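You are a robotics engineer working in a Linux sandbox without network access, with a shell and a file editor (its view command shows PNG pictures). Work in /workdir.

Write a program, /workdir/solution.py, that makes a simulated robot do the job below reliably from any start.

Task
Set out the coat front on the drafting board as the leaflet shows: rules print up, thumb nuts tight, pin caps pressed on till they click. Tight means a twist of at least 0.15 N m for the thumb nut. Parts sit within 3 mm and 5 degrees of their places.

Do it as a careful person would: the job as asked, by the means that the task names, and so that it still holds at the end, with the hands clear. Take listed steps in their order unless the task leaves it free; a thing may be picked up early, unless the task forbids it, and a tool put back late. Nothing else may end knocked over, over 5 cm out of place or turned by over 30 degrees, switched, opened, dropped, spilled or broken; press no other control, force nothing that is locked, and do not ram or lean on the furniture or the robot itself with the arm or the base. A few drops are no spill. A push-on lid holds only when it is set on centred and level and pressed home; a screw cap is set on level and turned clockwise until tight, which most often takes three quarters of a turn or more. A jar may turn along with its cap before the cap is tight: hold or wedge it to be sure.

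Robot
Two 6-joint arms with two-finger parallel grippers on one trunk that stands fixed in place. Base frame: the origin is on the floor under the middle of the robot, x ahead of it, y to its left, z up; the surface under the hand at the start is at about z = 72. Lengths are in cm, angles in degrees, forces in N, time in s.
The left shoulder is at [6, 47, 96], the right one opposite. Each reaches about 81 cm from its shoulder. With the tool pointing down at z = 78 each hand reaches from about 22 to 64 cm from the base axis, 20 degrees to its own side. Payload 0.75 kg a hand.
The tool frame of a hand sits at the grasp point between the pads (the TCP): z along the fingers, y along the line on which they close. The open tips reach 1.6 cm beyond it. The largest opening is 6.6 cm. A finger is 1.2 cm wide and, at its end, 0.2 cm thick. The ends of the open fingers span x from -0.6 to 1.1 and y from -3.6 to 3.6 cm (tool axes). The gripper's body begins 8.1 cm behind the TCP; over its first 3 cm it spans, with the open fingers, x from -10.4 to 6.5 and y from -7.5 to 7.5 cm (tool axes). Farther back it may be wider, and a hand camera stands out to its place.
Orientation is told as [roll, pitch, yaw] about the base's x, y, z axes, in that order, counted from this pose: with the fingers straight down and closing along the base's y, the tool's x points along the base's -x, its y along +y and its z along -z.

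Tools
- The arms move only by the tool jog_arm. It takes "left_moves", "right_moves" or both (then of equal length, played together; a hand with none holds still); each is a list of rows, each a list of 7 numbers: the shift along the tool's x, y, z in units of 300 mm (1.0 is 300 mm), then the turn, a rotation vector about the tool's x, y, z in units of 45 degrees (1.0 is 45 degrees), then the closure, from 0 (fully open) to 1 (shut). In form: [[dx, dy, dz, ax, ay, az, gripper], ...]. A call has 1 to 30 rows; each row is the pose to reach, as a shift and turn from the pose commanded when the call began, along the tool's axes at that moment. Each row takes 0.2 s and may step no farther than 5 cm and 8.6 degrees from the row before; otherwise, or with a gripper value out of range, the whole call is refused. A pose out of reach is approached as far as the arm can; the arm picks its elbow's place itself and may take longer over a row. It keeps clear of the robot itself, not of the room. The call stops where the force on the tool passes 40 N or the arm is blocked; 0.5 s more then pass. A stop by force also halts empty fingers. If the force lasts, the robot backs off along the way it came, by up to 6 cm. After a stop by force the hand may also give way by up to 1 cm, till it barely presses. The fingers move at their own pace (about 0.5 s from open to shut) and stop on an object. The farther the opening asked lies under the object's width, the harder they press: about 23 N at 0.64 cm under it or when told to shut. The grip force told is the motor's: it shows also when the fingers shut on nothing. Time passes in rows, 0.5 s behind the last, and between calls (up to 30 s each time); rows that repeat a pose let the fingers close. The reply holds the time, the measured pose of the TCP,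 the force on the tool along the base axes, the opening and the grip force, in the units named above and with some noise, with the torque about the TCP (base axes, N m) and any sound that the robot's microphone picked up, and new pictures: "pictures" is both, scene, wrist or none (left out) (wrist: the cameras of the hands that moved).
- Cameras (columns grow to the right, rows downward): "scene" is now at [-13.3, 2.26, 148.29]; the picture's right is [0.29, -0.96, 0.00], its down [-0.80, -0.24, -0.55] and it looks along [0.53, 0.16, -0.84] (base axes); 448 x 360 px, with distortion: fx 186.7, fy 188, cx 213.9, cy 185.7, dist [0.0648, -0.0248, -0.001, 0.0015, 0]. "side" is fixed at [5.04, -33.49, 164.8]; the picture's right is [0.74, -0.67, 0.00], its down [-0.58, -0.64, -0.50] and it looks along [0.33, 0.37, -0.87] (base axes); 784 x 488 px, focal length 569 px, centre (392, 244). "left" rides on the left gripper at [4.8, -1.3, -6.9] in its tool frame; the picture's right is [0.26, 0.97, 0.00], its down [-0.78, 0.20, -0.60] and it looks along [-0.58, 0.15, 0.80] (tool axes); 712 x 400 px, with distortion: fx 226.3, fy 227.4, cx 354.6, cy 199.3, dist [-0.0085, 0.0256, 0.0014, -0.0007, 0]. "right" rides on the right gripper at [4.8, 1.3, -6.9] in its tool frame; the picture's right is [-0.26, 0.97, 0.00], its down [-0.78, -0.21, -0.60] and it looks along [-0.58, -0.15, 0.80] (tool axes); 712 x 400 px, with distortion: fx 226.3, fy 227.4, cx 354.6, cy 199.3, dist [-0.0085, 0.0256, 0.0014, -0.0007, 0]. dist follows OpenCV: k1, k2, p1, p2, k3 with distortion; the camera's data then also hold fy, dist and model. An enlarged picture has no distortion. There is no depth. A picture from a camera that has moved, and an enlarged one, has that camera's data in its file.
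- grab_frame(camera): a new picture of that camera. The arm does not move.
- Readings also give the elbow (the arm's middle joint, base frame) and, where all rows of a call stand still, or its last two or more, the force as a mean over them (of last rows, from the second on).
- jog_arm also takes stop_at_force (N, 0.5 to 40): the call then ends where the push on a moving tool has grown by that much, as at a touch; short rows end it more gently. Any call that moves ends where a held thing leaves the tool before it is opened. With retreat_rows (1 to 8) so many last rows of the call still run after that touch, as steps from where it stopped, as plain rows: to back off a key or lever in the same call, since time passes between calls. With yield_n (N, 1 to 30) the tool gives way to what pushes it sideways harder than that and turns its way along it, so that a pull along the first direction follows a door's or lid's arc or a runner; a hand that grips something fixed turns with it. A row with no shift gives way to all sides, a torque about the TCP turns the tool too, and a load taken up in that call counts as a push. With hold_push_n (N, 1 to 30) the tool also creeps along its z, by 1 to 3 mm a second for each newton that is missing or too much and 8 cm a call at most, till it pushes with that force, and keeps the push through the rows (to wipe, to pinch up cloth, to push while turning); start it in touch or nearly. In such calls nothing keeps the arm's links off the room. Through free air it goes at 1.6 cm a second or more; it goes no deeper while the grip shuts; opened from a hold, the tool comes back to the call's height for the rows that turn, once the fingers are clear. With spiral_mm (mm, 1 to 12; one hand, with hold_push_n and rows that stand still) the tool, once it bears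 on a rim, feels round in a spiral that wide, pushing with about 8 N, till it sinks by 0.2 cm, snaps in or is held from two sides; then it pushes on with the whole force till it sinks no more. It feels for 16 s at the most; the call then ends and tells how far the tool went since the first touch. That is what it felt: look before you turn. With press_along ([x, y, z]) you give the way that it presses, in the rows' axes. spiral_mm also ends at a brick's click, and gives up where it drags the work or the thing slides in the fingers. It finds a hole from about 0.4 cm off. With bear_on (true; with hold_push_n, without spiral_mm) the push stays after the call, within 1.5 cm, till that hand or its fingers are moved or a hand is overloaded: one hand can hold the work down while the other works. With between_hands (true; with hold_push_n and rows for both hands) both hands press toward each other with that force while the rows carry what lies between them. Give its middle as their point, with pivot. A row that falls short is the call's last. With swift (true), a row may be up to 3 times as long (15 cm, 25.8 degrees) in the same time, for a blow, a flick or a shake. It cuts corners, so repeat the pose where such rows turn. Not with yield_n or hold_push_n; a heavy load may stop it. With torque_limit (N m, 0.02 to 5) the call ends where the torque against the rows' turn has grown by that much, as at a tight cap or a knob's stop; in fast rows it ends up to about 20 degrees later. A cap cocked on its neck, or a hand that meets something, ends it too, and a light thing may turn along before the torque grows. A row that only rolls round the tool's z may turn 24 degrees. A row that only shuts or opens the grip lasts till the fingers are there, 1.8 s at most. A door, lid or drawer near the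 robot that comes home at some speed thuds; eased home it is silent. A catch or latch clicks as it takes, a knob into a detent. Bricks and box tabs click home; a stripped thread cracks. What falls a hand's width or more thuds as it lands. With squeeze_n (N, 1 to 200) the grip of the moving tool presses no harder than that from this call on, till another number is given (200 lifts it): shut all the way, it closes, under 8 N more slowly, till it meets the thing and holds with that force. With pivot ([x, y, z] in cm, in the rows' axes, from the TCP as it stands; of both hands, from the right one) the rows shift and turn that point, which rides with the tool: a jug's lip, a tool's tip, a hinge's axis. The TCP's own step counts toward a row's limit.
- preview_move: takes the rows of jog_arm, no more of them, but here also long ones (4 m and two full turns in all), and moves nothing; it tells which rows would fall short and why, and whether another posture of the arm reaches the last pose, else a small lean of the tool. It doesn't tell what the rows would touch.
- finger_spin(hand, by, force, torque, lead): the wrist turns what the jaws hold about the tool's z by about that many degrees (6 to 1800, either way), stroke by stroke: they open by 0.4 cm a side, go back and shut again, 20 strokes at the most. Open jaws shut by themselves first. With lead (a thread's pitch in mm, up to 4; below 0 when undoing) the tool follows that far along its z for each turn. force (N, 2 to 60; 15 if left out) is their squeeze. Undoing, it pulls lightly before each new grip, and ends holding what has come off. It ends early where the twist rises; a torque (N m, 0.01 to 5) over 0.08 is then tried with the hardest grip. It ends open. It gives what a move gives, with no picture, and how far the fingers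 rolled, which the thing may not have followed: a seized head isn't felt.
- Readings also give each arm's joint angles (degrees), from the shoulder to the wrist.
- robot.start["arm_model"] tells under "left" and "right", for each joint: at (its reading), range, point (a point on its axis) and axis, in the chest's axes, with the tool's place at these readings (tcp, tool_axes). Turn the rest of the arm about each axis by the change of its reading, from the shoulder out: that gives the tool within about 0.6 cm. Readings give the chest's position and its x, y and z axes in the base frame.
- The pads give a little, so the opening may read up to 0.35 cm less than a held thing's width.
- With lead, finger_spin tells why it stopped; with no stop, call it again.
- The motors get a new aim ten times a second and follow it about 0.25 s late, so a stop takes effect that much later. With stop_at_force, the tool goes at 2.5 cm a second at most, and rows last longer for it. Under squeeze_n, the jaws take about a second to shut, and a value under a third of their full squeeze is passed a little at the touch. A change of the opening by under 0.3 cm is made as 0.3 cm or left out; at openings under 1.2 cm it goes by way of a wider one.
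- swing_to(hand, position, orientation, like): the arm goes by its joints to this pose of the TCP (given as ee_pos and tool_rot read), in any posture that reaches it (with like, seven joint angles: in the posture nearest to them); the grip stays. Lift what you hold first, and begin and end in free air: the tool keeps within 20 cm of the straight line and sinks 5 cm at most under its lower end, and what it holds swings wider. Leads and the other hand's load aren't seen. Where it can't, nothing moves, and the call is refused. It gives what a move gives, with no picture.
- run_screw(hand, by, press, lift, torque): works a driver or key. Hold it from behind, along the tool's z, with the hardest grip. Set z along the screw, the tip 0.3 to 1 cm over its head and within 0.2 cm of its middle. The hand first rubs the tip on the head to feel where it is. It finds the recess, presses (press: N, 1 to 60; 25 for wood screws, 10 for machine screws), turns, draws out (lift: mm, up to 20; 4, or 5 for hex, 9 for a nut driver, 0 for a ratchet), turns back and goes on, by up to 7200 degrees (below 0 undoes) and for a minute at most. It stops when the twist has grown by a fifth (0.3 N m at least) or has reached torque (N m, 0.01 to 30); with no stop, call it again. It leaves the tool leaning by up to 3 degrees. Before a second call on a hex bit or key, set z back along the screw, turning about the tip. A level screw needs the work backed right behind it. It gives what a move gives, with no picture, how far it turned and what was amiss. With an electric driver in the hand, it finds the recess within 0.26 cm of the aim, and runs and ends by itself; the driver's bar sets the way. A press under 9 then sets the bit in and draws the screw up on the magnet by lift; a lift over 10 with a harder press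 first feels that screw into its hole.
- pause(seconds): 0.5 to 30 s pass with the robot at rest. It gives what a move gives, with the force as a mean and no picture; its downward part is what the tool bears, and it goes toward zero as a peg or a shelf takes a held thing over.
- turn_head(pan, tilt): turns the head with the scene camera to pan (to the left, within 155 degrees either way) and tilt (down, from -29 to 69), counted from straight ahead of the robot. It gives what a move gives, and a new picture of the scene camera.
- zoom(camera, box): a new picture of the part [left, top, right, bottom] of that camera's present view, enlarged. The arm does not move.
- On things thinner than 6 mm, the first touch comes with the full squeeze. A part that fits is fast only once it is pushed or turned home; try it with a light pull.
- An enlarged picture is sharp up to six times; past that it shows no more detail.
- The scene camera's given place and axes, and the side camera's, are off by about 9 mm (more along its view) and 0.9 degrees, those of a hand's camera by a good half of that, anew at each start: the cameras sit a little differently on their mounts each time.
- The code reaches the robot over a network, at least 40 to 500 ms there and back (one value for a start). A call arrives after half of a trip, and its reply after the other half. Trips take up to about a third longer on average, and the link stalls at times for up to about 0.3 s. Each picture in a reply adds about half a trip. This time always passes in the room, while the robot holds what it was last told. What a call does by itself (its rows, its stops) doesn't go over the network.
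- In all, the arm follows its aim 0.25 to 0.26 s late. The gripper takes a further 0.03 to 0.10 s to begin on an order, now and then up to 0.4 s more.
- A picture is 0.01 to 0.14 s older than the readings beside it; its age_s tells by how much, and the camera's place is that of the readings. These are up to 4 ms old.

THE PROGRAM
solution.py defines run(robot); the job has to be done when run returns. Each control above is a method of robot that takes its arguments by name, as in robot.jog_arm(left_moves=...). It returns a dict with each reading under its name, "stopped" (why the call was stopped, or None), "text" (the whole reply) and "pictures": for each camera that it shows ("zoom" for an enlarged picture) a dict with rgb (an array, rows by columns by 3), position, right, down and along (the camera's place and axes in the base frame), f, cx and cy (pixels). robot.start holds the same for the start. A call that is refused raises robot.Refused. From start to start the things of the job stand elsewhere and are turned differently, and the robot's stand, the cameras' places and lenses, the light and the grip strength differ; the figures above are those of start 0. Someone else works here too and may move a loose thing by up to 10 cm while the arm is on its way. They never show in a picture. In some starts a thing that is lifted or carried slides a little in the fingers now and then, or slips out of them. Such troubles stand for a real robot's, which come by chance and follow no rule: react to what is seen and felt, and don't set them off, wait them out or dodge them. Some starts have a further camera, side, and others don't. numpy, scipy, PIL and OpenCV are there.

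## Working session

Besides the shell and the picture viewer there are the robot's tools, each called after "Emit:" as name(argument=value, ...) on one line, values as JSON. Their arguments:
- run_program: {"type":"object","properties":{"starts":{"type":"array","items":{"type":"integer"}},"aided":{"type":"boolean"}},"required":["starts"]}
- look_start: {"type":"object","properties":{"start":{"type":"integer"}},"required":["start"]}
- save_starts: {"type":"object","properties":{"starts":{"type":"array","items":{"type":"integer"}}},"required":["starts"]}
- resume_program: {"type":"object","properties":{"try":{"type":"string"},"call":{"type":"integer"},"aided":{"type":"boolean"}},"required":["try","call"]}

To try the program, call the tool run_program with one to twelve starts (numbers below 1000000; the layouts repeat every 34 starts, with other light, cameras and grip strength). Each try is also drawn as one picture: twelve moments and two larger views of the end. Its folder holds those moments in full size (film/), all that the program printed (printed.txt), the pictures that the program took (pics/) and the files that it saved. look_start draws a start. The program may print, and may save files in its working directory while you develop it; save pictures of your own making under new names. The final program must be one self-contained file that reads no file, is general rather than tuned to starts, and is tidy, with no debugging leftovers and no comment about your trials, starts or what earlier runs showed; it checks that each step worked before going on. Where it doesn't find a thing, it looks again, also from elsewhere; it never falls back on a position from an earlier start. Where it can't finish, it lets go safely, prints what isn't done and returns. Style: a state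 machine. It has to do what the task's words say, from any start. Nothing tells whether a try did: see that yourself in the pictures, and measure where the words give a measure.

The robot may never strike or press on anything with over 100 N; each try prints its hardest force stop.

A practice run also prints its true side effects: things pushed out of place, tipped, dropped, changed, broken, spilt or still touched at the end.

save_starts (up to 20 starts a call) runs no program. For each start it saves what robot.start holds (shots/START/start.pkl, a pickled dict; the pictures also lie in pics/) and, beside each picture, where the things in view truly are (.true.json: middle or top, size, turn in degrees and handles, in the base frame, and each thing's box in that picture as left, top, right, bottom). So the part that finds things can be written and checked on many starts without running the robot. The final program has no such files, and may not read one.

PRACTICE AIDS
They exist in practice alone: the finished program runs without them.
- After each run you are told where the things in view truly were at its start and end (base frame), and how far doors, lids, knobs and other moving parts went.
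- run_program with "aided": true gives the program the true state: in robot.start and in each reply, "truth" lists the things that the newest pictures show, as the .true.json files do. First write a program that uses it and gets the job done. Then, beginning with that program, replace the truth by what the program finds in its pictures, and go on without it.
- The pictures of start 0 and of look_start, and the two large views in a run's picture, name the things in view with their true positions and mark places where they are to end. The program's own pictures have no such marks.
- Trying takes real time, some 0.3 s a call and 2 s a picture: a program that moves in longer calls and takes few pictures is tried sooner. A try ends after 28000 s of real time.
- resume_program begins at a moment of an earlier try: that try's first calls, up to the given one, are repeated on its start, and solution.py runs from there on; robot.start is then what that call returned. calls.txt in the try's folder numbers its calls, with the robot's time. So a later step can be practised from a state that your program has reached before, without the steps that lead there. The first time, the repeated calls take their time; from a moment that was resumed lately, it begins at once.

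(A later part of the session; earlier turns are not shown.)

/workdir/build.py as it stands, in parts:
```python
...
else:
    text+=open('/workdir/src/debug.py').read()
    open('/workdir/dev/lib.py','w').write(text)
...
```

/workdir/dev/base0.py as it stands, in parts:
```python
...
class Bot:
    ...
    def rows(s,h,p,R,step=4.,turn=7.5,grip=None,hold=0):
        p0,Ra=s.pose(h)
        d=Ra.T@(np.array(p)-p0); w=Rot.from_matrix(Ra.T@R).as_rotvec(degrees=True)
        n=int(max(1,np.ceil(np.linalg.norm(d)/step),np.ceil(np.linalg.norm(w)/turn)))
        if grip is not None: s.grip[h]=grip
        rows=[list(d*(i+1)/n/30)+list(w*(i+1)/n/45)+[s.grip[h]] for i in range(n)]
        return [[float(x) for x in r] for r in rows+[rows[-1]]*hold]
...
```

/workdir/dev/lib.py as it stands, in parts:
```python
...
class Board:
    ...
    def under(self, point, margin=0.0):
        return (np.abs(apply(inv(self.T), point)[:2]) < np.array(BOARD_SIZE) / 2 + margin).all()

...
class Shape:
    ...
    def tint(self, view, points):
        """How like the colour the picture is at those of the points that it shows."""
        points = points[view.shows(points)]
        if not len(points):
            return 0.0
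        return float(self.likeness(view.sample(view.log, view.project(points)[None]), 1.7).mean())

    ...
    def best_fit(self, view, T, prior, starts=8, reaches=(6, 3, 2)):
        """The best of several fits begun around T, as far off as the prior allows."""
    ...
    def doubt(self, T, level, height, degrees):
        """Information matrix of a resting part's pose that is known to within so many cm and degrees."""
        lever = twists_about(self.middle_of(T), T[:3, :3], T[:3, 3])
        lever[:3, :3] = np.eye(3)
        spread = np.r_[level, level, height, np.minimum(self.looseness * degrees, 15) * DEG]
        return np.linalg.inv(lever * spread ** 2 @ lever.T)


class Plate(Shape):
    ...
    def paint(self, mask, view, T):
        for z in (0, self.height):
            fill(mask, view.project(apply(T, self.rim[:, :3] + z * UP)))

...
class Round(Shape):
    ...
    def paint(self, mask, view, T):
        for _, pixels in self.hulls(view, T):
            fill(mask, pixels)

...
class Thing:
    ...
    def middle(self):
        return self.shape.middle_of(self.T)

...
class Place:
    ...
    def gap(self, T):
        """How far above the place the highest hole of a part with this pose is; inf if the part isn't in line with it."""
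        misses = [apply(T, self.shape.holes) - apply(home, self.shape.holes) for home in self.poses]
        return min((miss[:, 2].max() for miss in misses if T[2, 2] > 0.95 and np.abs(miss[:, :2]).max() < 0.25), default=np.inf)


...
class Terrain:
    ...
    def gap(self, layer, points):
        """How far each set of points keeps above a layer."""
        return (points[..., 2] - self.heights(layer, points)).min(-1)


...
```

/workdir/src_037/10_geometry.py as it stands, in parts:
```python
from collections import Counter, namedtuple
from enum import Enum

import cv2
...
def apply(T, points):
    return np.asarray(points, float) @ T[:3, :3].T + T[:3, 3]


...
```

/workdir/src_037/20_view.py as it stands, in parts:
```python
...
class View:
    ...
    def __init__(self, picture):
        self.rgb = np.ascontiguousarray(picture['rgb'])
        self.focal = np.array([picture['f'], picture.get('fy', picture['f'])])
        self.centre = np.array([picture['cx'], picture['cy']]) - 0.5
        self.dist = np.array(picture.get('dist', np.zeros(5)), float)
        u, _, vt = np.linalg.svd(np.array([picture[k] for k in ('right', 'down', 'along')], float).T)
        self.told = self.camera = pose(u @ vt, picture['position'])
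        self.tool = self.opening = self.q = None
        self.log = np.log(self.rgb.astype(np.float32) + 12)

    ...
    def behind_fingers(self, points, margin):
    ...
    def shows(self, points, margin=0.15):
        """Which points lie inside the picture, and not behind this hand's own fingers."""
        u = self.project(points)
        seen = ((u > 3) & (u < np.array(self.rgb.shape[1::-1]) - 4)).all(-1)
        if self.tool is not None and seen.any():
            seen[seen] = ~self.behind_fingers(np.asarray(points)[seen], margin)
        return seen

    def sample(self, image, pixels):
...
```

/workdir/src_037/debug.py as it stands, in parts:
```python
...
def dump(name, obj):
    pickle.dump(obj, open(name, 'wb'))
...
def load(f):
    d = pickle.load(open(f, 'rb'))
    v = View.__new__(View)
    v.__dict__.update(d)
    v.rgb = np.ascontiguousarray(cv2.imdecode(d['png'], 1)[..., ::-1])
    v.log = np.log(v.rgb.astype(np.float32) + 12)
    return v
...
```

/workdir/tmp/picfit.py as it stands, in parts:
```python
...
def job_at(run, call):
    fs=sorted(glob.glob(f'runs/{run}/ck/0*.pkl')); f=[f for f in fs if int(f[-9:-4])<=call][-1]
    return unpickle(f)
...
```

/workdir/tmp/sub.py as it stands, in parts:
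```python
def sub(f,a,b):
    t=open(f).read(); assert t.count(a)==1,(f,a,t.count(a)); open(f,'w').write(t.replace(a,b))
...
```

```bash
cd /workdir && rm -rf src_042 && cp -r src src_042 && head -30 src/10_geometry.py && python3 - <<'E'
import sys; sys.path[:0]=['tmp']
from sub import *
sub('src/20_view.py',"        self.tool = self.opening = self.q = None\n","        self.tool = self.opening = self.q = self.covered = None\n")
sub('src/20_view.py','''        if self.tool is not None and seen.any():
            seen[seen] = ~self.behind_fingers(np.asarray(points)[seen], margin)
        return seen
''','''        if self.covered is not None:
            seen[seen] = self.covered[u[seen, 1].astype(int), u[seen, 0].astype(int)] == 0
        if self.tool is not None and seen.any():
            seen[seen] = ~self.behind_fingers(np.asarray(points)[seen], margin)
        return seen

    def beneath(self, things):
        """The same view, which no longer shows what these things cover."""
        view, mask = copy(self), np.zeros(self.rgb.shape[:2], np.uint8)
        for thing in things:
            thing.shape.paint(mask, self, thing.T)
        view.covered = cv2.dilate(mask, np.ones((7, 7)))
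        return view
''')
sub('src/debug.py',"    v.__dict__.update(d)\n","    v.__dict__.update(d); v.covered = None\n")
sub('src/10_geometry.py',"from enum import Enum\n","from copy import copy\nfrom enum import Enum\n")
E
python3 build.py
cat > tmp/share2.py <<'E'
import sys; sys.path[:0]=['tmp']
from picfit import *
import re
run=sys.argv[1]; rows=[]; call=0; state=''
for l in open(f'runs/{run}/out.txt'):
    m=re.match(r'== checkpoint call (\d+) t \S+ (\w+)',l)
    if m: call=int(m[1]); state=m[2]
    m=re.match(r'== ([A-Z_]+) call',l)
    if m: state=m[1]
    m=re.match(r'(\d+) .*(refit|locate|search)',l)
    if not m or not call or state not in ('CHECK','LOCATE'): continue
    f=glob.glob(f'runs/{run}/v/{int(m[1]):04d}_*')[0]; v=load(f)
    if v.focal[0]>300: continue
    job=job_at(run,call); th=job.thing
    if not isinstance(th.shape,Plate): continue
    if th and v.inputs and th.shape.name==v.inputs[0][0] and not th.place: th.T=v.inputs[0][5]
    for t in job.things:
        if t.place and t.place.done:
            w=v.beneath([o for o in job.things if o is not t and o.middle[2]>t.middle[2]+0.25 and job.board.under(o.middle)])
            fit=t.shape.best_fit(w,t.T,t.shape.doubt(t.T,0.1,0.25,1),3,(5,3,2))
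            a=fit.agrees[fit.kinds==0]
            if len(a)>=30: rows.append((run[9:],int(m[1]),state,t.shape.name[:4],len(a),a.mean(),t.place.gap(fit.T),t.shape.tint(w,apply(fit.T,t.shape.inner)),fit.merit))
pickle.dump(rows,open(f'tmp/share_{run}.pkl','wb'))
E
for s in 41 49 50 51 56 57 68 76 81 52 40 72; do echo 042_start$s; done | xargs -P2 -n1 python3 tmp/share2.py; python3 - <<'E'
import pickle,glob,numpy as np
R=[r for f in glob.glob('/workdir/tmp/share_042*.pkl') for r in pickle.load(open(f,'rb'))]
good=[r for r in R if r[0] not in('40','72')]
print(len(good),np.percentile([r[5] for r in good],[0,1,5,25,50]).round(2),np.percentile([min(r[6],9) for r in good],[50,90,95,99,100]).round(2))
for r in good:
    if r[5]<.7 or r[6]>.4: print('%s %d %s %s n%d share %.2f gap %.2f tint %.2f merit %.2f'%r)
print()
for r in R:
    if r[0] in('40','72') and (r[5]<.7 or r[6]>.4 or r[3] in (('ches','wais') if r[0]=='40' else ('top ',))): print('%s %d %s %s n%d share %.2f gap %.2f tint %.2f merit %.2f'%r)
E
```

```text
from collections import Counter, namedtuple
from enum import Enum

import cv2
import numpy as np

cv2.setNumThreads(1)

# ----------------------------------------------------------------------------
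# Rigid-body helpers (cm, radians; a twist is a shift and a turn in world axes)
# ----------------------------------------------------------------------------

DEG = np.pi / 180
UP = np.array([0.0, 0.0, 1.0])
DOWNWARD = np.diag([-1.0, 1.0, -1.0])


def pose(R=np.eye(3), p=(0, 0, 0)):
    T = np.eye(4)
    T[:3, :3], T[:3, 3] = R, p
    return T


def inv(T):
    return pose(T[:3, :3].T, -T[:3, :3].T @ T[:3, 3])


def apply(T, points):
    return np.asarray(points, float) @ T[:3, :3].T + T[:3, 3]

2247 linesTraceback (most recent call last):
  File "/workdir/tmp/share2.py", line 15, in <module>
    if not isinstance(th.shape,Plate): continue
                      ^^^^^^^^
AttributeError: 'NoneType' object has no attribute 'shape'
Traceback (most recent call last):
  File "/workdir/tmp/share2.py", line 15, in <module>
    if not isinstance(th.shape,Plate): continue
                      ^^^^^^^^
AttributeError: 'NoneType' object has no attribute 'shape'
Traceback (most recent call last):
  File "/workdir/tmp/share2.py", line 15, in <module>
    if not isinstance(th.shape,Plate): continue
                      ^^^^^^^^
AttributeError: 'NoneType' object has no attribute 'shape'
Traceback (most recent call last):
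  File "/workdir/tmp/share2.py", line 15, in <module>
    if not isinstance(th.shape,Plate): continue
                      ^^^^^^^^
AttributeError: 'NoneType' object has no attribute 'shape'
Traceback (most recent call last):
  File "/workdir/tmp/share2.py", line 15, in <module>
    if not isinstance(th.shape,Plate): continue
                      ^^^^^^^^
AttributeError: 'NoneType' object has no attribute 'shape'
Traceback (most recent call last):
  File "/workdir/tmp/share2.py", line 15, in <module>
    if not isinstance(th.shape,Plate): continue
                      ^^^^^^^^
AttributeError: 'NoneType' object has no attribute 'shape'
Traceback (most recent call last):
  File "/workdir/tmp/share2.py", line 15, in <module>
    if not isinstance(th.shape,Plate): continue
                      ^^^^^^^^
AttributeError: 'NoneType' object has no attribute 'shape'
Traceback (most recent call last):
  File "/workdir/tmp/share2.py", line 15, in <module>
    if not isinstance(th.shape,Plate): continue
                      ^^^^^^^^
AttributeError: 'NoneType' object has no attribute 'shape'
Traceback (most recent call last):
  File "/workdir/tmp/share2.py", line 15, in <module>
    if not isinstance(th.shape,Plate): continue
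                      ^^^^^^^^
AttributeError: 'NoneType' object has no attribute 'shape'
Traceback (most recent call last):
  File "/workdir/tmp/share2.py", line 15, in <module>
    if not isinstance(th.shape,Plate): continue
                      ^^^^^^^^
AttributeError: 'NoneType' object has no attribute 'shape'
Traceback (most recent call last):
  File "/workdir/tmp/share2.py", line 15, in <module>
    if not isinstance(th.shape,Plate): continue
                      ^^^^^^^^
AttributeError: 'NoneType' object has no attribute 'shape'
Traceback (most recent call last):
  File "/workdir/tmp/share2.py", line 15, in <module>
    if not isinstance(th.shape,Plate): continue
                      ^^^^^^^^
AttributeError: 'NoneType' object has no attribute 'shape'
Traceback (most recent call last):
  File "<stdin>", line 4, in <module>
TypeError: '<' not supported between instances of 'int' and 'list'
```

```bash
cd /workdir && sed -i 's/if not isinstance(th.shape,Plate): continue/if not th or not isinstance(th.shape,Plate): continue/' tmp/share2.py; cat > tmp/share3.py <<'E'
import pickle,glob,numpy as np
R=[r for f in glob.glob('/workdir/tmp/share_042*.pkl') for r in pickle.load(open(f,'rb'))]
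good=[r for r in R if r[0] not in('40','72')]
print(len(good),np.percentile([r[5] for r in good],[0,1,5,25,50]).round(2),np.percentile([min(r[6],9) for r in good],[50,90,95,99,100]).round(2))
for r in good:
    if r[5]<.7 or r[6]>.4: print('%s %d %s %s n%d share %.2f gap %.2f tint %.2f merit %.2f'%r)
print()
for r in R:
    if r[0] in('40','72') and r[1]<(90 if r[0]=='40' else 170) and (r[5]<.7 or r[6]>.4 or r[3] in (('ches','wais') if r[0]=='40' else ('top ',))): print('%s %d %s %s n%d share %.2f gap %.2f tint %.2f merit %.2f'%r)
E
for s in 41 49 50 51 56 57 68 76 81 52 40 72; do echo 042_start$s; done | xargs -P2 -n1 python3 tmp/share2.py 2>&1 | tail -5; python3 tmp/share3.py
```

```text
534 [0.53 0.56 0.68 0.92 0.97] [-0.01  0.46  9.    9.    9.  ]
56 66 CHECK long n36 share 1.00 gap inf tint 0.99 merit 0.38
56 94 CHECK long n107 share 0.98 gap inf tint 0.89 merit 0.39
56 94 CHECK long n99 share 0.98 gap inf tint 0.65 merit 0.38
56 124 CHECK lape n73 share 0.67 gap -0.02 tint 0.49 merit 0.25
56 125 CHECK lape n71 share 0.55 gap -0.02 tint 0.54 merit 0.21
81 59 CHECK long n48 share 0.98 gap inf tint 0.99 merit 0.38
81 67 CHECK top  n113 share 0.62 gap 0.02 tint 0.85 merit 0.61
81 67 CHECK long n100 share 1.00 gap inf tint 0.98 merit 0.39
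81 75 CHECK long n128 share 0.98 gap inf tint 0.93 merit 0.96
81 85 CHECK long n109 share 0.98 gap inf tint 0.91 merit 0.39
81 85 CHECK wais n88 share 1.00 gap inf tint 0.68 merit 0.98
81 86 CHECK long n111 share 0.99 gap inf tint 0.91 merit 0.39
81 87 CHECK long n107 share 0.98 gap inf tint 0.91 merit 0.39
81 87 CHECK wais n89 share 1.00 gap inf tint 0.68 merit 0.98
81 88 LOCATE ches n116 share 0.67 gap -0.03 tint 0.81 merit 0.66
81 88 LOCATE wais n86 share 0.58 gap -0.04 tint 0.75 merit 0.56
81 88 LOCATE long n51 share 0.86 gap inf tint 0.67 merit 0.33
81 94 LOCATE ches n45 share 0.62 gap -0.39 tint 0.85 merit 0.54
81 101 CHECK long n52 share 1.00 gap inf tint 0.83 merit 0.39
81 102 CHECK long n102 share 0.97 gap 0.48 tint 0.95 merit 0.38
49 71 CHECK long n126 share 0.98 gap 0.42 tint 0.93 merit 0.97
49 72 LOCATE ches n88 share 0.59 gap -0.04 tint 0.86 merit 0.58
49 79 CHECK long n79 share 0.96 gap inf tint 0.88 merit 0.80
49 79 CHECK top  n120 share 0.87 gap 0.51 tint 0.71 merit 0.85
49 79 CHECK long n133 share 0.98 gap 0.42 tint 0.96 merit 0.83
49 89 CHECK long n88 share 1.00 gap inf tint 0.88 merit 0.39
49 95 CHECK long n53 share 0.98 gap 0.42 tint 0.92 merit 0.38
49 103 CHECK long n54 share 1.00 gap inf tint 0.89 merit 0.39
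49 103 CHECK lape n94 share 0.59 gap inf tint 0.79 merit 0.57
68 71 CHECK long n162 share 0.96 gap 0.45 tint 0.94 merit 0.95
68 78 CHECK long n121 share 0.97 gap inf tint 0.99 merit 0.95
68 79 CHECK top  n122 share 0.67 gap 0.02 tint 0.85 merit 0.66
68 79 CHECK long n102 share 0.99 gap 0.41 tint 0.95 merit 0.39
68 79 CHECK long n123 share 0.98 gap inf tint 0.99 merit 0.96
68 94 CHECK long n72 share 1.00 gap inf tint 0.97 merit 0.39
76 80 CHECK long n42 share 1.00 gap inf tint 0.98 merit 0.38
76 88 CHECK top  n104 share 0.66 gap -0.03 tint 0.97 merit 0.65
76 98 CHECK long n134 share 0.98 gap inf tint 0.94 merit 0.89
76 106 CHECK long n111 share 0.99 gap inf tint 0.97 merit 0.39
76 109 CHECK ches n109 share 0.73 gap 0.57 tint 0.61 merit 0.72
76 115 CHECK long n88 share 1.00 gap inf tint 0.88 merit 0.39
76 124 CHECK lape n97 share 0.67 gap -0.07 tint 0.73 merit 0.66
51 52 CHECK long n40 share 1.00 gap inf tint 0.95 merit 0.38
51 61 CHECK top  n112 share 0.62 gap 0.00 tint 0.94 merit 0.61
51 61 CHECK long n98 share 0.99 gap inf tint 1.00 merit 0.97
51 64 LOCATE long n96 share 1.00 gap inf tint 0.97 merit 0.39
51 69 CHECK long n130 share 0.98 gap inf tint 0.93 merit 0.83
51 69 CHECK long n96 share 0.99 gap 0.50 tint 0.76 merit 0.39
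51 77 CHECK ches n122 share 0.65 gap -0.10 tint 0.84 merit 0.64
51 78 CHECK ches n122 share 0.70 gap -0.09 tint 0.84 merit 0.69
51 78 CHECK long n100 share 0.98 gap inf tint 0.74 merit 0.38
51 85 CHECK long n81 share 0.99 gap inf tint 0.99 merit 0.39
51 85 CHECK long n75 share 1.00 gap 0.60 tint 0.79 merit 0.39
57 76 CHECK long n91 share 1.00 gap inf tint 0.99 merit 0.39
57 77 LOCATE ches n66 share 0.67 gap -0.03 tint 0.87 merit 0.65
57 84 CHECK long n123 share 0.98 gap 0.41 tint 0.98 merit 0.95
57 85 LOCATE ches n90 share 0.69 gap -0.03 tint 0.79 merit 0.67
57 93 CHECK wais n93 share 1.00 gap inf tint 0.68 merit 0.98
57 94 CHECK top  n122 share 0.66 gap 0.36 tint 0.68 merit 0.65
57 94 CHECK long n109 share 0.99 gap inf tint 0.94 merit 0.39
57 104 CHECK long n89 share 0.98 gap 0.50 tint 0.95 merit 0.38
57 105 LOCATE ches n77 share 0.64 gap -0.36 tint 0.82 merit 0.50
57 105 LOCATE wais n89 share 0.55 gap -0.36 tint 0.65 merit 0.50
57 105 LOCATE pock n111 share 0.56 gap -0.03 tint 0.98 merit 0.55
57 112 CHECK lape n107 share 0.95 gap inf tint 0.78 merit 0.94
50 63 CHECK top  n116 share 0.61 gap 0.02 tint 0.90 merit 0.60
50 63 CHECK long n94 share 0.95 gap 0.42 tint 0.96 merit 0.37
50 69 CHECK top  n122 share 0.70 gap 0.00 tint 0.90 merit 0.69
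50 69 CHECK long n122 share 0.99 gap 0.42 tint 0.91 merit 0.84
50 69 CHECK long n107 share 1.00 gap inf tint 0.83 merit 0.39
50 77 CHECK long n108 share 0.95 gap 0.41 tint 0.90 merit 0.37
50 77 CHECK wais n94 share 1.00 gap inf tint 0.83 merit 0.98
50 77 CHECK long n107 share 0.94 gap inf tint 0.80 merit 0.37
50 78 CHECK long n104 share 0.97 gap 0.42 tint 0.90 merit 0.38
50 78 CHECK wais n93 share 1.00 gap inf tint 0.83 merit 0.98
50 78 CHECK long n102 share 0.94 gap 0.55 tint 0.81 merit 0.37
50 89 CHECK top  n30 share 0.67 gap -0.02 tint 0.94 merit 0.25
50 89 CHECK long n75 share 0.99 gap 0.58 tint 0.86 merit 0.38
50 98 CHECK long n100 share 0.99 gap 0.47 tint 0.97 merit 0.39
41 49 LOCATE long n137 share 0.95 gap inf tint 0.90 merit 0.94
41 65 CHECK top  n104 share 0.55 gap 0.04 tint 0.92 merit 0.54
41 73 CHECK top  n122 share 0.90 gap 0.50 tint 0.64 merit 0.76
41 73 CHECK long n134 share 0.99 gap inf tint 0.96 merit 0.90
41 73 CHECK ches n101 share 0.54 gap -0.06 tint 0.90 merit 0.53
41 85 CHECK top  n122 share 0.89 gap 0.45 tint 0.67 merit 0.82
41 85 CHECK long n112 share 0.96 gap inf tint 0.96 merit 0.38
41 85 CHECK ches n113 share 0.56 gap -0.09 tint 0.87 merit 0.55
41 86 CHECK top  n122 share 0.90 gap 0.43 tint 0.64 merit 0.76
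41 86 CHECK long n105 share 0.99 gap inf tint 0.96 merit 0.39
41 86 CHECK ches n113 share 0.58 gap -0.07 tint 0.87 merit 0.57
41 87 CHECK long n112 share 0.98 gap inf tint 0.96 merit 0.39
41 87 CHECK ches n112 share 0.56 gap -0.08 tint 0.87 merit 0.55
41 88 LOCATE ches n122 share 0.69 gap -0.07 tint 0.85 merit 0.68
41 88 LOCATE wais n110 share 0.68 gap -0.05 tint 0.72 merit 0.67
41 88 LOCATE pock n97 share 0.61 gap 0.03 tint 1.00 merit 0.60
41 97 CHECK long n85 share 0.98 gap 0.45 tint 0.93 merit 0.38
41 97 CHECK top  n34 share 0.53 gap 0.10 tint 0.99 merit 0.20
41 97 CHECK long n74 share 1.00 gap inf tint 0.99 merit 0.39

72 143 CHECK top  n122 share 0.39 gap 0.49 tint 0.00 merit 0.09
72 143 CHECK long n100 share 0.81 gap 0.42 tint 0.79 merit 0.32
72 160 LOCATE top  n120 share 0.47 gap 0.48 tint 0.03 merit 0.11
72 165 CHECK top  n33 share 0.00 gap 0.05 tint 0.01 merit 0.00
72 165 CHECK long n81 share 0.90 gap 0.44 tint 0.85 merit 0.35
40 45 CHECK long n34 share 1.00 gap inf tint 0.87 merit 0.38
40 46 CHECK long n47 share 0.96 gap inf tint 0.99 merit 0.37
40 54 CHECK long n94 share 0.99 gap 0.44 tint 1.00 merit 0.39
40 54 CHECK top  n122 share 0.62 gap -0.00 tint 0.92 merit 0.61
40 65 LOCATE ches n84 share 0.86 gap -0.03 tint 0.75 merit 0.72
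40 65 LOCATE wais n115 share 0.87 gap -0.01 tint 0.58 merit 0.72
40 72 CHECK ches n122 share 0.29 gap -0.29 tint 0.52 merit 0.24
40 72 CHECK wais n96 share 0.36 gap inf tint 0.47 merit 0.33
40 73 CHECK ches n122 share 0.34 gap -0.22 tint 0.47 merit 0.31
40 73 CHECK wais n94 share 0.35 gap -0.14 tint 0.54 merit 0.33
40 74 CHECK ches n122 share 0.32 gap -0.23 tint 0.47 merit 0.29
40 74 CHECK wais n92 share 0.39 gap inf tint 0.52 merit 0.34
40 75 LOCATE long n76 share 0.70 gap 0.07 tint 0.55 merit 0.27
40 75 LOCATE ches n122 share 0.35 gap -0.41 tint 0.62 merit 0.34
40 75 LOCATE wais n112 share 0.55 gap 0.33 tint 0.42 merit 0.39
40 84 CHECK top  n64 share 0.66 gap -0.02 tint 0.97 merit 0.63
40 84 CHECK long n83 share 0.90 gap 0.44 tint 0.86 merit 0.35
40 84 CHECK ches n64 share 0.11 gap -0.16 tint 0.28 merit 0.07
40 85 CHECK long n89 share 1.00 gap inf tint 0.98 merit 0.39
40 85 CHECK ches n102 share 0.30 gap 0.05 tint 0.48 merit 0.26
40 85 CHECK wais n67 share 0.40 gap -0.41 tint 0.78 merit 0.16
40 86 LOCATE ches n40 share 0.78 gap 0.01 tint 0.86 merit 0.71
```

```bash
cd /workdir && wc -l src/*.py && sed -n 1,330p src/80_job.py
```

```text
   185 src/10_geometry.py
   145 src/20_view.py
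   122 src/30_board.py
   318 src/40_arm.py
    76 src/45_setup.py
   337 src/50_parts.py
   124 src/60_scene.py
   148 src/70_plan.py
   704 src/80_job.py
    88 src/debug.py
  2247 total


# ----------------------------------------------------------------------------
# The two hands at work: getting about, finding parts, and fitting them
# ----------------------------------------------------------------------------

SURE = 0.68  # the quality of a fit from which on a part counts as found
TRAY_TOP = 74.5  # nothing on a tray but its parts stands higher
PITCH = 0.1 / (2 * np.pi)  # how far a nut sinks for each radian
TWIST = 0.18  # N m at which a nut counts as tight
RUB = 5.0  # N with which a rule is worked to and fro as it is pressed down


class Hands:
    """One arm works at a time, the other waits out of the way."""

    def __init__(self, robot, board):
        self.board = board
        self.arms = [Arm(robot, name, board) for name in ('left', 'right')]
        self.arm = None
        self.random = np.random.default_rng(0)

    @property
    def clicked(self):
        return any(arm.clicked for arm in self.arms)

    def listen_anew(self):
        for arm in self.arms:
            arm.clicked = False

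    def rest_pose(self, arm):
        return pose(tool_down(0), (30, 50 * arm.side, 100))

    def park(self):
        if self.arm:
            self.travel(self.arm, self.rest_pose(self.arm))
            self.arm.swing(self.arm.told)
        self.arm = None

    def travel(self, arm, goal, **options):
        """Takes a hand up, across and down to a pose, no higher than it has to go."""
        if arm is not self.arm:
            self.park()
            self.arm = arm
            arm.wait()
        terrain, points = Terrain(self.board, without=arm.load), [finger_points(arm.opening, PLAY), BODY]
        if arm.load:
            points.append(apply(inv(arm.hold), arm.load.shape.hull))
        path = np.array([arm.calibration.modelled(q) for q in [arm.q] + arm.route(arm.q, arm.calibration.joints(goal), 1.5)])
        level = (path[:, 2, 3] + 1.2 - terrain.gap(terrain.unknown, carry(path, np.vstack(points)))).max()
        arm.move(*[raised(T, level - T[2, 3]) for T in (arm.tool, goal) if T[2, 3] < level - 0.3], goal, **options)

    def view_of(self, point, distance, lengthwise=None, slant=0.0):
        """A look at a point from about slant off the vertical, with the picture's long side along the heading
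        lengthwise; None if it is out of reach. No two looks are quite alike."""
        yaw, tilt = grid(np.arange(0, 360, 15), np.arange(-30, 51, 10)).T * DEG
        R, whim = tool_down(yaw, tilt), self.random.uniform(0, 0.4, len(yaw))

        def candidates(arm):
            sight = R @ [-0.3, 0.08 * arm.side, 0.95]
            cost = whim + 4 * (np.arccos(-sight[:, 2]) - slant) ** 2 + (0 if lengthwise is None else 4 * np.cos(yaw - lengthwise) ** 2)
            T = poses(R, point - R @ arm.mount[:3, 3] - distance * sight)
            return T, cost + 0.15 * np.abs(arm.calibration.postures(T)[0][:, 5] - arm.q[5])

        arm, T = easiest(self.arms, Terrain(self.board), candidates, finger_points(FULL_OPENING), self.arm)
        if arm is None:
            return None
        if arm.closure and arm is self.arm:
            arm.move(raised(arm.tool, 2.5))
        arm.set_opening(FULL_OPENING)
        self.travel(arm, T, dwell=1, pictures='wrist')
        return arm.look()

    def study(self, shape, T):
        """A look at a part from where its pose shows best."""
        if isinstance(shape, Plate):
            return self.view_of(shape.middle_of(T), 17.5, heading(T[:2, 0]))
        return self.view_of(shape.middle_of(T), 14, slant=25 * DEG)

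    def examine(self, view, shape, fit):
        """A round part's fit made sure of in an enlarged picture, in whichever attitude suits it best."""
        middle = shape.middle_of(fit.T)
        close = self.arm.enlarge(view, middle, 2.4)
        fits = [shape.fit(close, T, shape.doubt(T, 0.3, 0.8, 3), (14, 7, 4, 2)) for T in (fit.T, shape.flipped(fit.T))]
        if max(fits).merit < 0.85 or abs(fit.T[2, 2]) < 0.95:
            fits += shape.attitudes(close, middle, (18, 9, 4, 2), 0.5)
        best = max(fits, key=shape.support)
        log(keep(close, 'examine', best), shape.name, 'examine %.2f -> %.2f' % (fit.merit, best.merit), middle, 'lean %.0f' % (np.arccos(np.clip(best.T[2, 2], -1, 1)) / DEG))  #D
        return best

    def scan(self, view, point, shapes):
        """Adds the parts that a view shows around a point to the known things."""
        ground = BOARD_Z + 0.3 if self.board.under(point) else TABLE_Z + 0.8
        for shape in shapes:
            for fit in shape.detect(view, np.r_[point[:2], ground + 0.7 * isinstance(shape, Plate)], 20):
                if fit.merit >= 0.4 and fit.in_sight >= 0.6:
                    self.consider(view, shape, fit)

    def consider(self, view, shape, fit):
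        """Takes a fit for a new thing, or for a better sight of a doubtful one, unless a known thing explains it."""
        things, middle = self.board.things, shape.middle_of(fit.T)
        near = [thing for thing in things if thing.covers(middle, 0.7)]
        doubtful = [thing for thing in near if thing.shape is shape and not thing.place and thing.quality < SURE]
        if any(thing.shape is shape or fit.merit < 0.8 for thing in near if thing not in doubtful):
            return
        if isinstance(shape, Round):
            fit = self.examine(view, shape, fit)
        quality = fit.merit * min(1.0, fit.in_sight + 0.15)
        log('  scan', shape.name, '%.2f %.2f' % (fit.merit, fit.in_sight), shape.middle_of(fit.T))  #D
        if quality > max([0.55] + [thing.quality for thing in doubtful]):
            things[:] = [thing for thing in things if thing not in doubtful] + [Thing(shape, at_rest(shape, fit.T), quality)]
            if quality >= SURE:
                self.board.found_at.append(apply(fit.T, shape.hull))

    def refit(self, view, shape, T, prior, reaches=(8, 4, 2), either_way=False):
        """The pose of a part near T; that of a round one from an enlarged picture, and if asked, either way up."""
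        fit = shape.best_fit(view, T, prior, 8, reaches)
        if isinstance(shape, Round) and fit.merit > 0.15:
            view = self.arm.enlarge(view, shape.middle_of(fit.T), shape.height / 2 + 1.0 + 0.4 * either_way)
            moved = view.tool @ inv(self.arm.tool)
            fit = max(shape.fit(view, moved @ start, prior, reaches, moved @ T) for start, reaches in ((fit.T, (10, 5, 3, 2)), (T, (24, 12, 6, 3, 2))))
            if either_way:
                other = shape.flipped(fit.T)
                fit = max(fit, shape.fit(view, other, shape.doubt(other, 0.3, 0.3, 3), (10, 5, 3, 2)), key=shape.support)
            fit.T = inv(moved) @ fit.T
        log(keep(view, 'refit', fit), shape.name, 'refit %.2f %.2f' % (fit.merit, fit.in_sight), tw(twist_between(T, fit.T)))  #D
        return fit

    def check_hold(self):
        """Finds how the part sits in the fingers, between which it can only slide and swivel; False if it isn't seen."""
        arm, shape = self.arm, self.arm.load.shape
        view = arm.look()
        T = arm.held
        lever = twists_about(apply(view.tool, [PAD, 0, TIP - 0.3]), view.tool[:3, :3], T[:3, 3])
        spread = lever @ np.diag([0.3, 0.12, 0.25, 1.2 * DEG, 4 * DEG, 1.2 * DEG]) ** 2 @ lever.T
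        if isinstance(shape, Round):
            spread[3:, 3:] += np.outer(T[:3, 2], T[:3, 2]) * (12 * DEG) ** 2
        fit = self.refit(view, shape, T, np.linalg.inv(spread))
        log('   board', view.board_fit.seen, view.board_fit.agreeing, tw(twist_between(self.board.T, view.board_fit.T)))  #D
        if fit.merit > 0.4:
            arm.hold = inv(fit.T) @ view.tool
        return fit.merit > 0.4

    def lower(self, target, heights, free_above):
        """Takes the held part down through heights above target, keeping it in line, until it is held up."""
        arm, bias = self.arm, np.zeros(6)
        for height in heights:
            goal = raised(target, height)
            free = height > free_above
            for attempt in range(10 if free else 2):
                arm.move(nudged(goal, bias) @ arm.hold, pace=1.0, touching=not free)
                miss = apply(arm.held, arm.load.shape.holes) - apply(goal, arm.load.shape.holes)
                off, lag = np.linalg.norm(miss[:, :2], axis=1).max(), (arm.tool[2, 3] - (goal @ arm.hold)[2, 3])
                log('    z %.2f' % height, miss.mean(0) * 10, 'off %.2f' % (off * 10), arm.force, arm.reply.get('heard') or '')  #D
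                if (off < 0.06 + 0.007 * attempt and abs(lag) < 0.15) if free else (off < 0.13 or lag > 0.3):
                    break
                if not free:
                    bias = np.clip(bias + 0.5 * twist_between(arm.held, goal) * [1, 1, 0, 0, 0, 1], -0.3, 0.3)
            if not free and lag > 0.42:
                break
        arm.move(raised(nudged(target, bias) @ arm.hold, arm.tool[2, 3] - (target @ arm.hold)[2, 3] - 0.1), pace=1.0, touching=True, pictures='wrist')

    def loosen(self):
        thing, self.arm.load = self.arm.load, None
        if not thing.place:
            thing.T = self.arm.held
        self.arm.grip(thing.shape.width + PLAY)

    def withdraw(self):
        self.arm.move(raised(self.arm.tool, 2.5), pace=2.0, touching=True)

    def put_down(self, target):
        self.lower(target, [0.4, 0.1, -0.15], 0.3)
        self.loosen()
        self.withdraw()

    def reach_down(self, grasp):
        """Lowers the open fingers around a part by small steps; gives how far above grasp they have come to rest."""
        arm, tip = self.arm, apply(grasp, [PAD, 0, TIP])
        aim = 0.5 if self.board.under(tip) else max(0.5, TRAY_TOP - tip[2])
        arm.move(raised(grasp, aim), pace=1.5)
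        arm.settle(raised(grasp, aim), 0.12, 1.0, 4)
        miss, bias = arm.tool[:3, 3] - grasp[:3, 3], np.zeros(3)
        for _ in range(int(aim / 0.3) + 5):
            aim = max(aim - 0.33, 0) if aim > 0 else aim - 0.12 * (miss[2] > 0.1)
            arm.move(shifted(raised(grasp, aim), bias), pace=1.0, touching=True)
            before, miss = miss[2], arm.tool[:3, 3] - grasp[:3, 3]
            bias = np.clip(bias - 0.4 * miss * [1, 1, 0], -0.2, 0.2)
            log('    r %.2f' % aim, miss * 10, arm.force)  #D
            if miss[2] - aim > 0.45 and before - miss[2] < 0.08:
                break
            if aim <= 0 and miss[2] < 0.12 and np.linalg.norm(miss[:2]) < 0.16:
                break
        if miss[2] - aim > 0.25:
            arm.move(raised(arm.tool, 0.05), pace=1.0, touching=True)
        log('  down', tw(twist_between(grasp, arm.tool)), arm.force)  #D
        return arm.tool[2, 3] - grasp[2, 3]

    def take(self, thing, grasp):
        """Shuts the fingers, which stand around a thing at the pose grasp; False if they don't find it."""
        arm = self.arm
        arm.grip(0)
        log('  shut', tw(twist_between(grasp, arm.tool)), arm.force, arm.opening, arm.reply[arm.name + '_grasp_force'])  #D
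        if abs(arm.opening - thing.shape.width + 0.15) < 0.3:
            arm.load, arm.hold = thing, inv(thing.T) @ grasp
        else:
            arm.grip(thing.shape.width + PLAY)
        return arm.load is not None

    def draw_board(self, way):
        """Draws the board over the table by short steps, easing its weight a little, and finds it anew."""
        board, length = self.board, np.linalg.norm(way)
        arm, grasp = pin_grip(self.arms, board, way)
        if arm is None:
            return
        arm.set_opening(PIN_WIDTH + PLAY)
        self.travel(arm, raised(board.T @ grasp, 3.5), dwell=1, pictures='wrist')
        arm.look()
        log('slide', arm.name, way, grasp[:3, 3], 'tilt', lean(grasp))  #D
        grasp = board.T @ grasp
        arm.settle(raised(grasp, 1.6), 0.15, 1.0, 3)
        if self.reach_down(grasp) < 0.4:
            board.adrift, moved = True, np.zeros(3)
            try:
                arm.grip(0)
                log('  slide grip', arm.opening, arm.force)  #D
                for pull in np.arange(0.5, length + 3, 0.4):
                    arm.move(shifted(grasp, pull * way / length + 0.6 * UP), pace=1.0, touching=True)
                    moved = (arm.tool[:3, 3] - grasp[:3, 3]) * [1, 1, 0]
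                    log('  slid %.1f' % pull, arm.tool[:3, 3] - grasp[:3, 3], arm.opening, arm.force)  #D
                    if np.linalg.norm(moved) > length:
                        break
                arm.move(arm.tool, pace=1.0, touching=True)
            finally:
                board.move_to(shifted(board.T, moved))
                arm.grip(PIN_WIDTH + PLAY)
        self.withdraw()
        self.view_of(board.T[:3, 3], 20)

    def turn_about(self, axis, hold, start, end, **options):
        """Swings the hand about the z of axis from one angle to another, sinking as a nut's thread does."""
        angles = np.linspace(start, end, int(abs(end - start) / (7.3 * DEG)) + 2)[1:]
        self.arm.follow([self.arm.calibration.joints(axis @ flat(0, 0, angle * PITCH, angle) @ hold) for angle in angles], **options)

    def stroke(self, nut, hold, sweep):
        """Turns the held nut clockwise and lets go of it. Gives the angle turned, and what speaks for a tight nut:
        1 if it has withstood the twist, and half of that if it has thrown the fingers off."""
        arm, refusal = self.arm, 0.0
        try:
            self.turn_about(nut, hold, 0, -sweep, touching=True, torque_limit=TWIST)
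        except Resistance:
            refusal = 1.0
        except Slip:
            refusal = 0.5
        arm.load = None
        angle = -wrap(heading((inv(nut) @ arm.tool @ inv(hold))[:2, 0]) + sweep / 2) + sweep / 2
        log('  stroke %.0f of %.0f' % (angle / DEG, sweep / DEG), refusal, (inv(nut) @ arm.tool @ inv(hold))[:3, 3] * 10, arm.force, arm.reply[arm.name + '_ft_torque'], arm.opening, arm.reply.get('heard') or '')  #D
        if arm.opening < NUT.width - 1.0:
            self.withdraw()
        arm.grip(NUT.width + PLAY)
        return angle, refusal

    def approach(self, move, height):
        """Brings the open fingers over a nut that is so high on its stud."""
        move.arm.set_opening(NUT.width + PLAY)
        self.travel(move.arm, raised(self.board.T @ move.target, height + 2) @ move.hold, dwell=1, pictures='wrist')
        move.arm.look()
        move.arm.settle(raised(self.board.T @ move.target, height + 2) @ move.hold, 0.15, 1.0, 2)

    def screw(self, nut, down_to):
        """Turns a nut on its stud stroke by stroke, watching it sink, till it is down to a height or goes no farther.
        Gives its height then, and whether it goes no farther."""
        place, (arm, _, hold, target, _, sweep) = nut.place, nut.place.move
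        height = lowest = nut.T[2, 3] - place.T[2, 3]
        unseen, due, idle, refusals, stuck, in_line = 0, 300 * DEG, 0, 0, False, arm.load is nut
        while True:
            if not in_line:
                self.approach(place.move, height)
            nut.T = T = raised(self.board.T @ target, height)
            if not arm.load:
                arm.settle(T @ hold, 0.12, 1.0, 3)
                if not self.take(nut, T @ hold):
                    break
            reach = 50 * DEG if refusals else max(height, 0) / PITCH + 60 * DEG
            angle, refusal = self.stroke(raised(T, -0.15 * (height > 0.5)), hold, min(sweep, reach))
            refusals, unseen = refusals + refusal, unseen + angle
            nut.T, height = T @ flat(0, 0, -angle * PITCH, -angle), max(height - angle * PITCH, 0)
            if refusal or unseen > due or height <= down_to:
                fit = self.refit(arm.look(), NUT, nut.T, NUT.doubt(nut.T, 0.15, 0.3, 1.5))
                if fit.merit > 0.5:
                    height = fit.T[2, 3] - place.T[2, 3]
                lowest, idle, refusals = (height, 0, refusals * bool(refusal)) if height < lowest - 0.03 else (lowest, idle + unseen, refusals)
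                unseen, due = 0, np.clip((height - max(down_to, 0)) / PITCH, 120 * DEG, (300 if idle else 900) * DEG)
                log('  sunk to %.2f mm, idle %.0f, merit %.2f' % (height * 10, idle / DEG, fit.merit), refusals)  #D
            stuck = refusals >= 1.5 or idle > 3 * np.pi
            if stuck or height <= down_to:
                break
            in_line = np.linalg.norm((inv(T) @ arm.tool @ inv(hold))[:3, 3]) < 0.6
            if in_line:
                self.turn_about(raised(self.board.T @ target, height + angle * PITCH), hold, -angle, 0)
        nut.T = raised(self.board.T @ target, height)
        self.withdraw()
        arm.swing(arm.told)
        return height, stuck

    def press(self, thing, points, forces):
        """Presses with the shut fingers on the handiest of some points of a part, with forces that add up: a cap till it
        clicks, a rule with some rubbing, as it may hang on its pins. Gives the height at which the fingers came to rest."""
        k, yaw, tilt = grid(np.arange(len(points)), np.arange(0, 360, 10) * DEG, np.arange(-30, 56, 5) * DEG).T
        R, whim = tool_down(yaw, tilt), self.random.uniform(0, 0.2, len(yaw))
        corners = np.c_[PAD + FINGER[-1, 1] * np.clip(tilt / (8 * DEG), -1, 1), 0 * tilt, TIP + 0 * tilt]
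        T = poses(R, points[k.astype(int)] - np.einsum('nij,nj->ni', R, corners))
        arm, T = easiest(self.arms, Terrain(self.board, without=thing), lambda arm: (T, whim + 0.3 * k), finger_points(0),
                         self.arm, shoulder_limit=67.5)
        if arm is None:
            return -np.inf
        arm.set_opening(0)
        self.travel(arm, raised(T, 1.0), dwell=1, pictures='wrist')
        arm.look()
        arm.settle(raised(T, 0.4), 0.1, 1.0)
        arm.move(raised(T, -0.1), pace=1.0, touching=True)
        resting = arm.command
        log('  press', arm.name, 'tilt', lean(T), tw(twist_between(T, arm.tool)), arm.force)  #D
        for newtons in forces:
            arm.push_down(apply(T, [PAD, 0, TIP]), newtons)
            log('   push', newtons, tw(twist_between(T, arm.tool)), arm.force, arm.clicked)  #D
            if isinstance(thing.shape, Plate):
                arm.rub(apply(T, [PAD, 0, TIP]), RUB)
                log('   rubbed', tw(twist_between(T, arm.tool)), arm.force)  #D
            if (thing.shape is CAP and self.clicked) or np.linalg.norm(arm.force) > 35 or arm.tool[2, 3] < T[2, 3] - 0.9:
```

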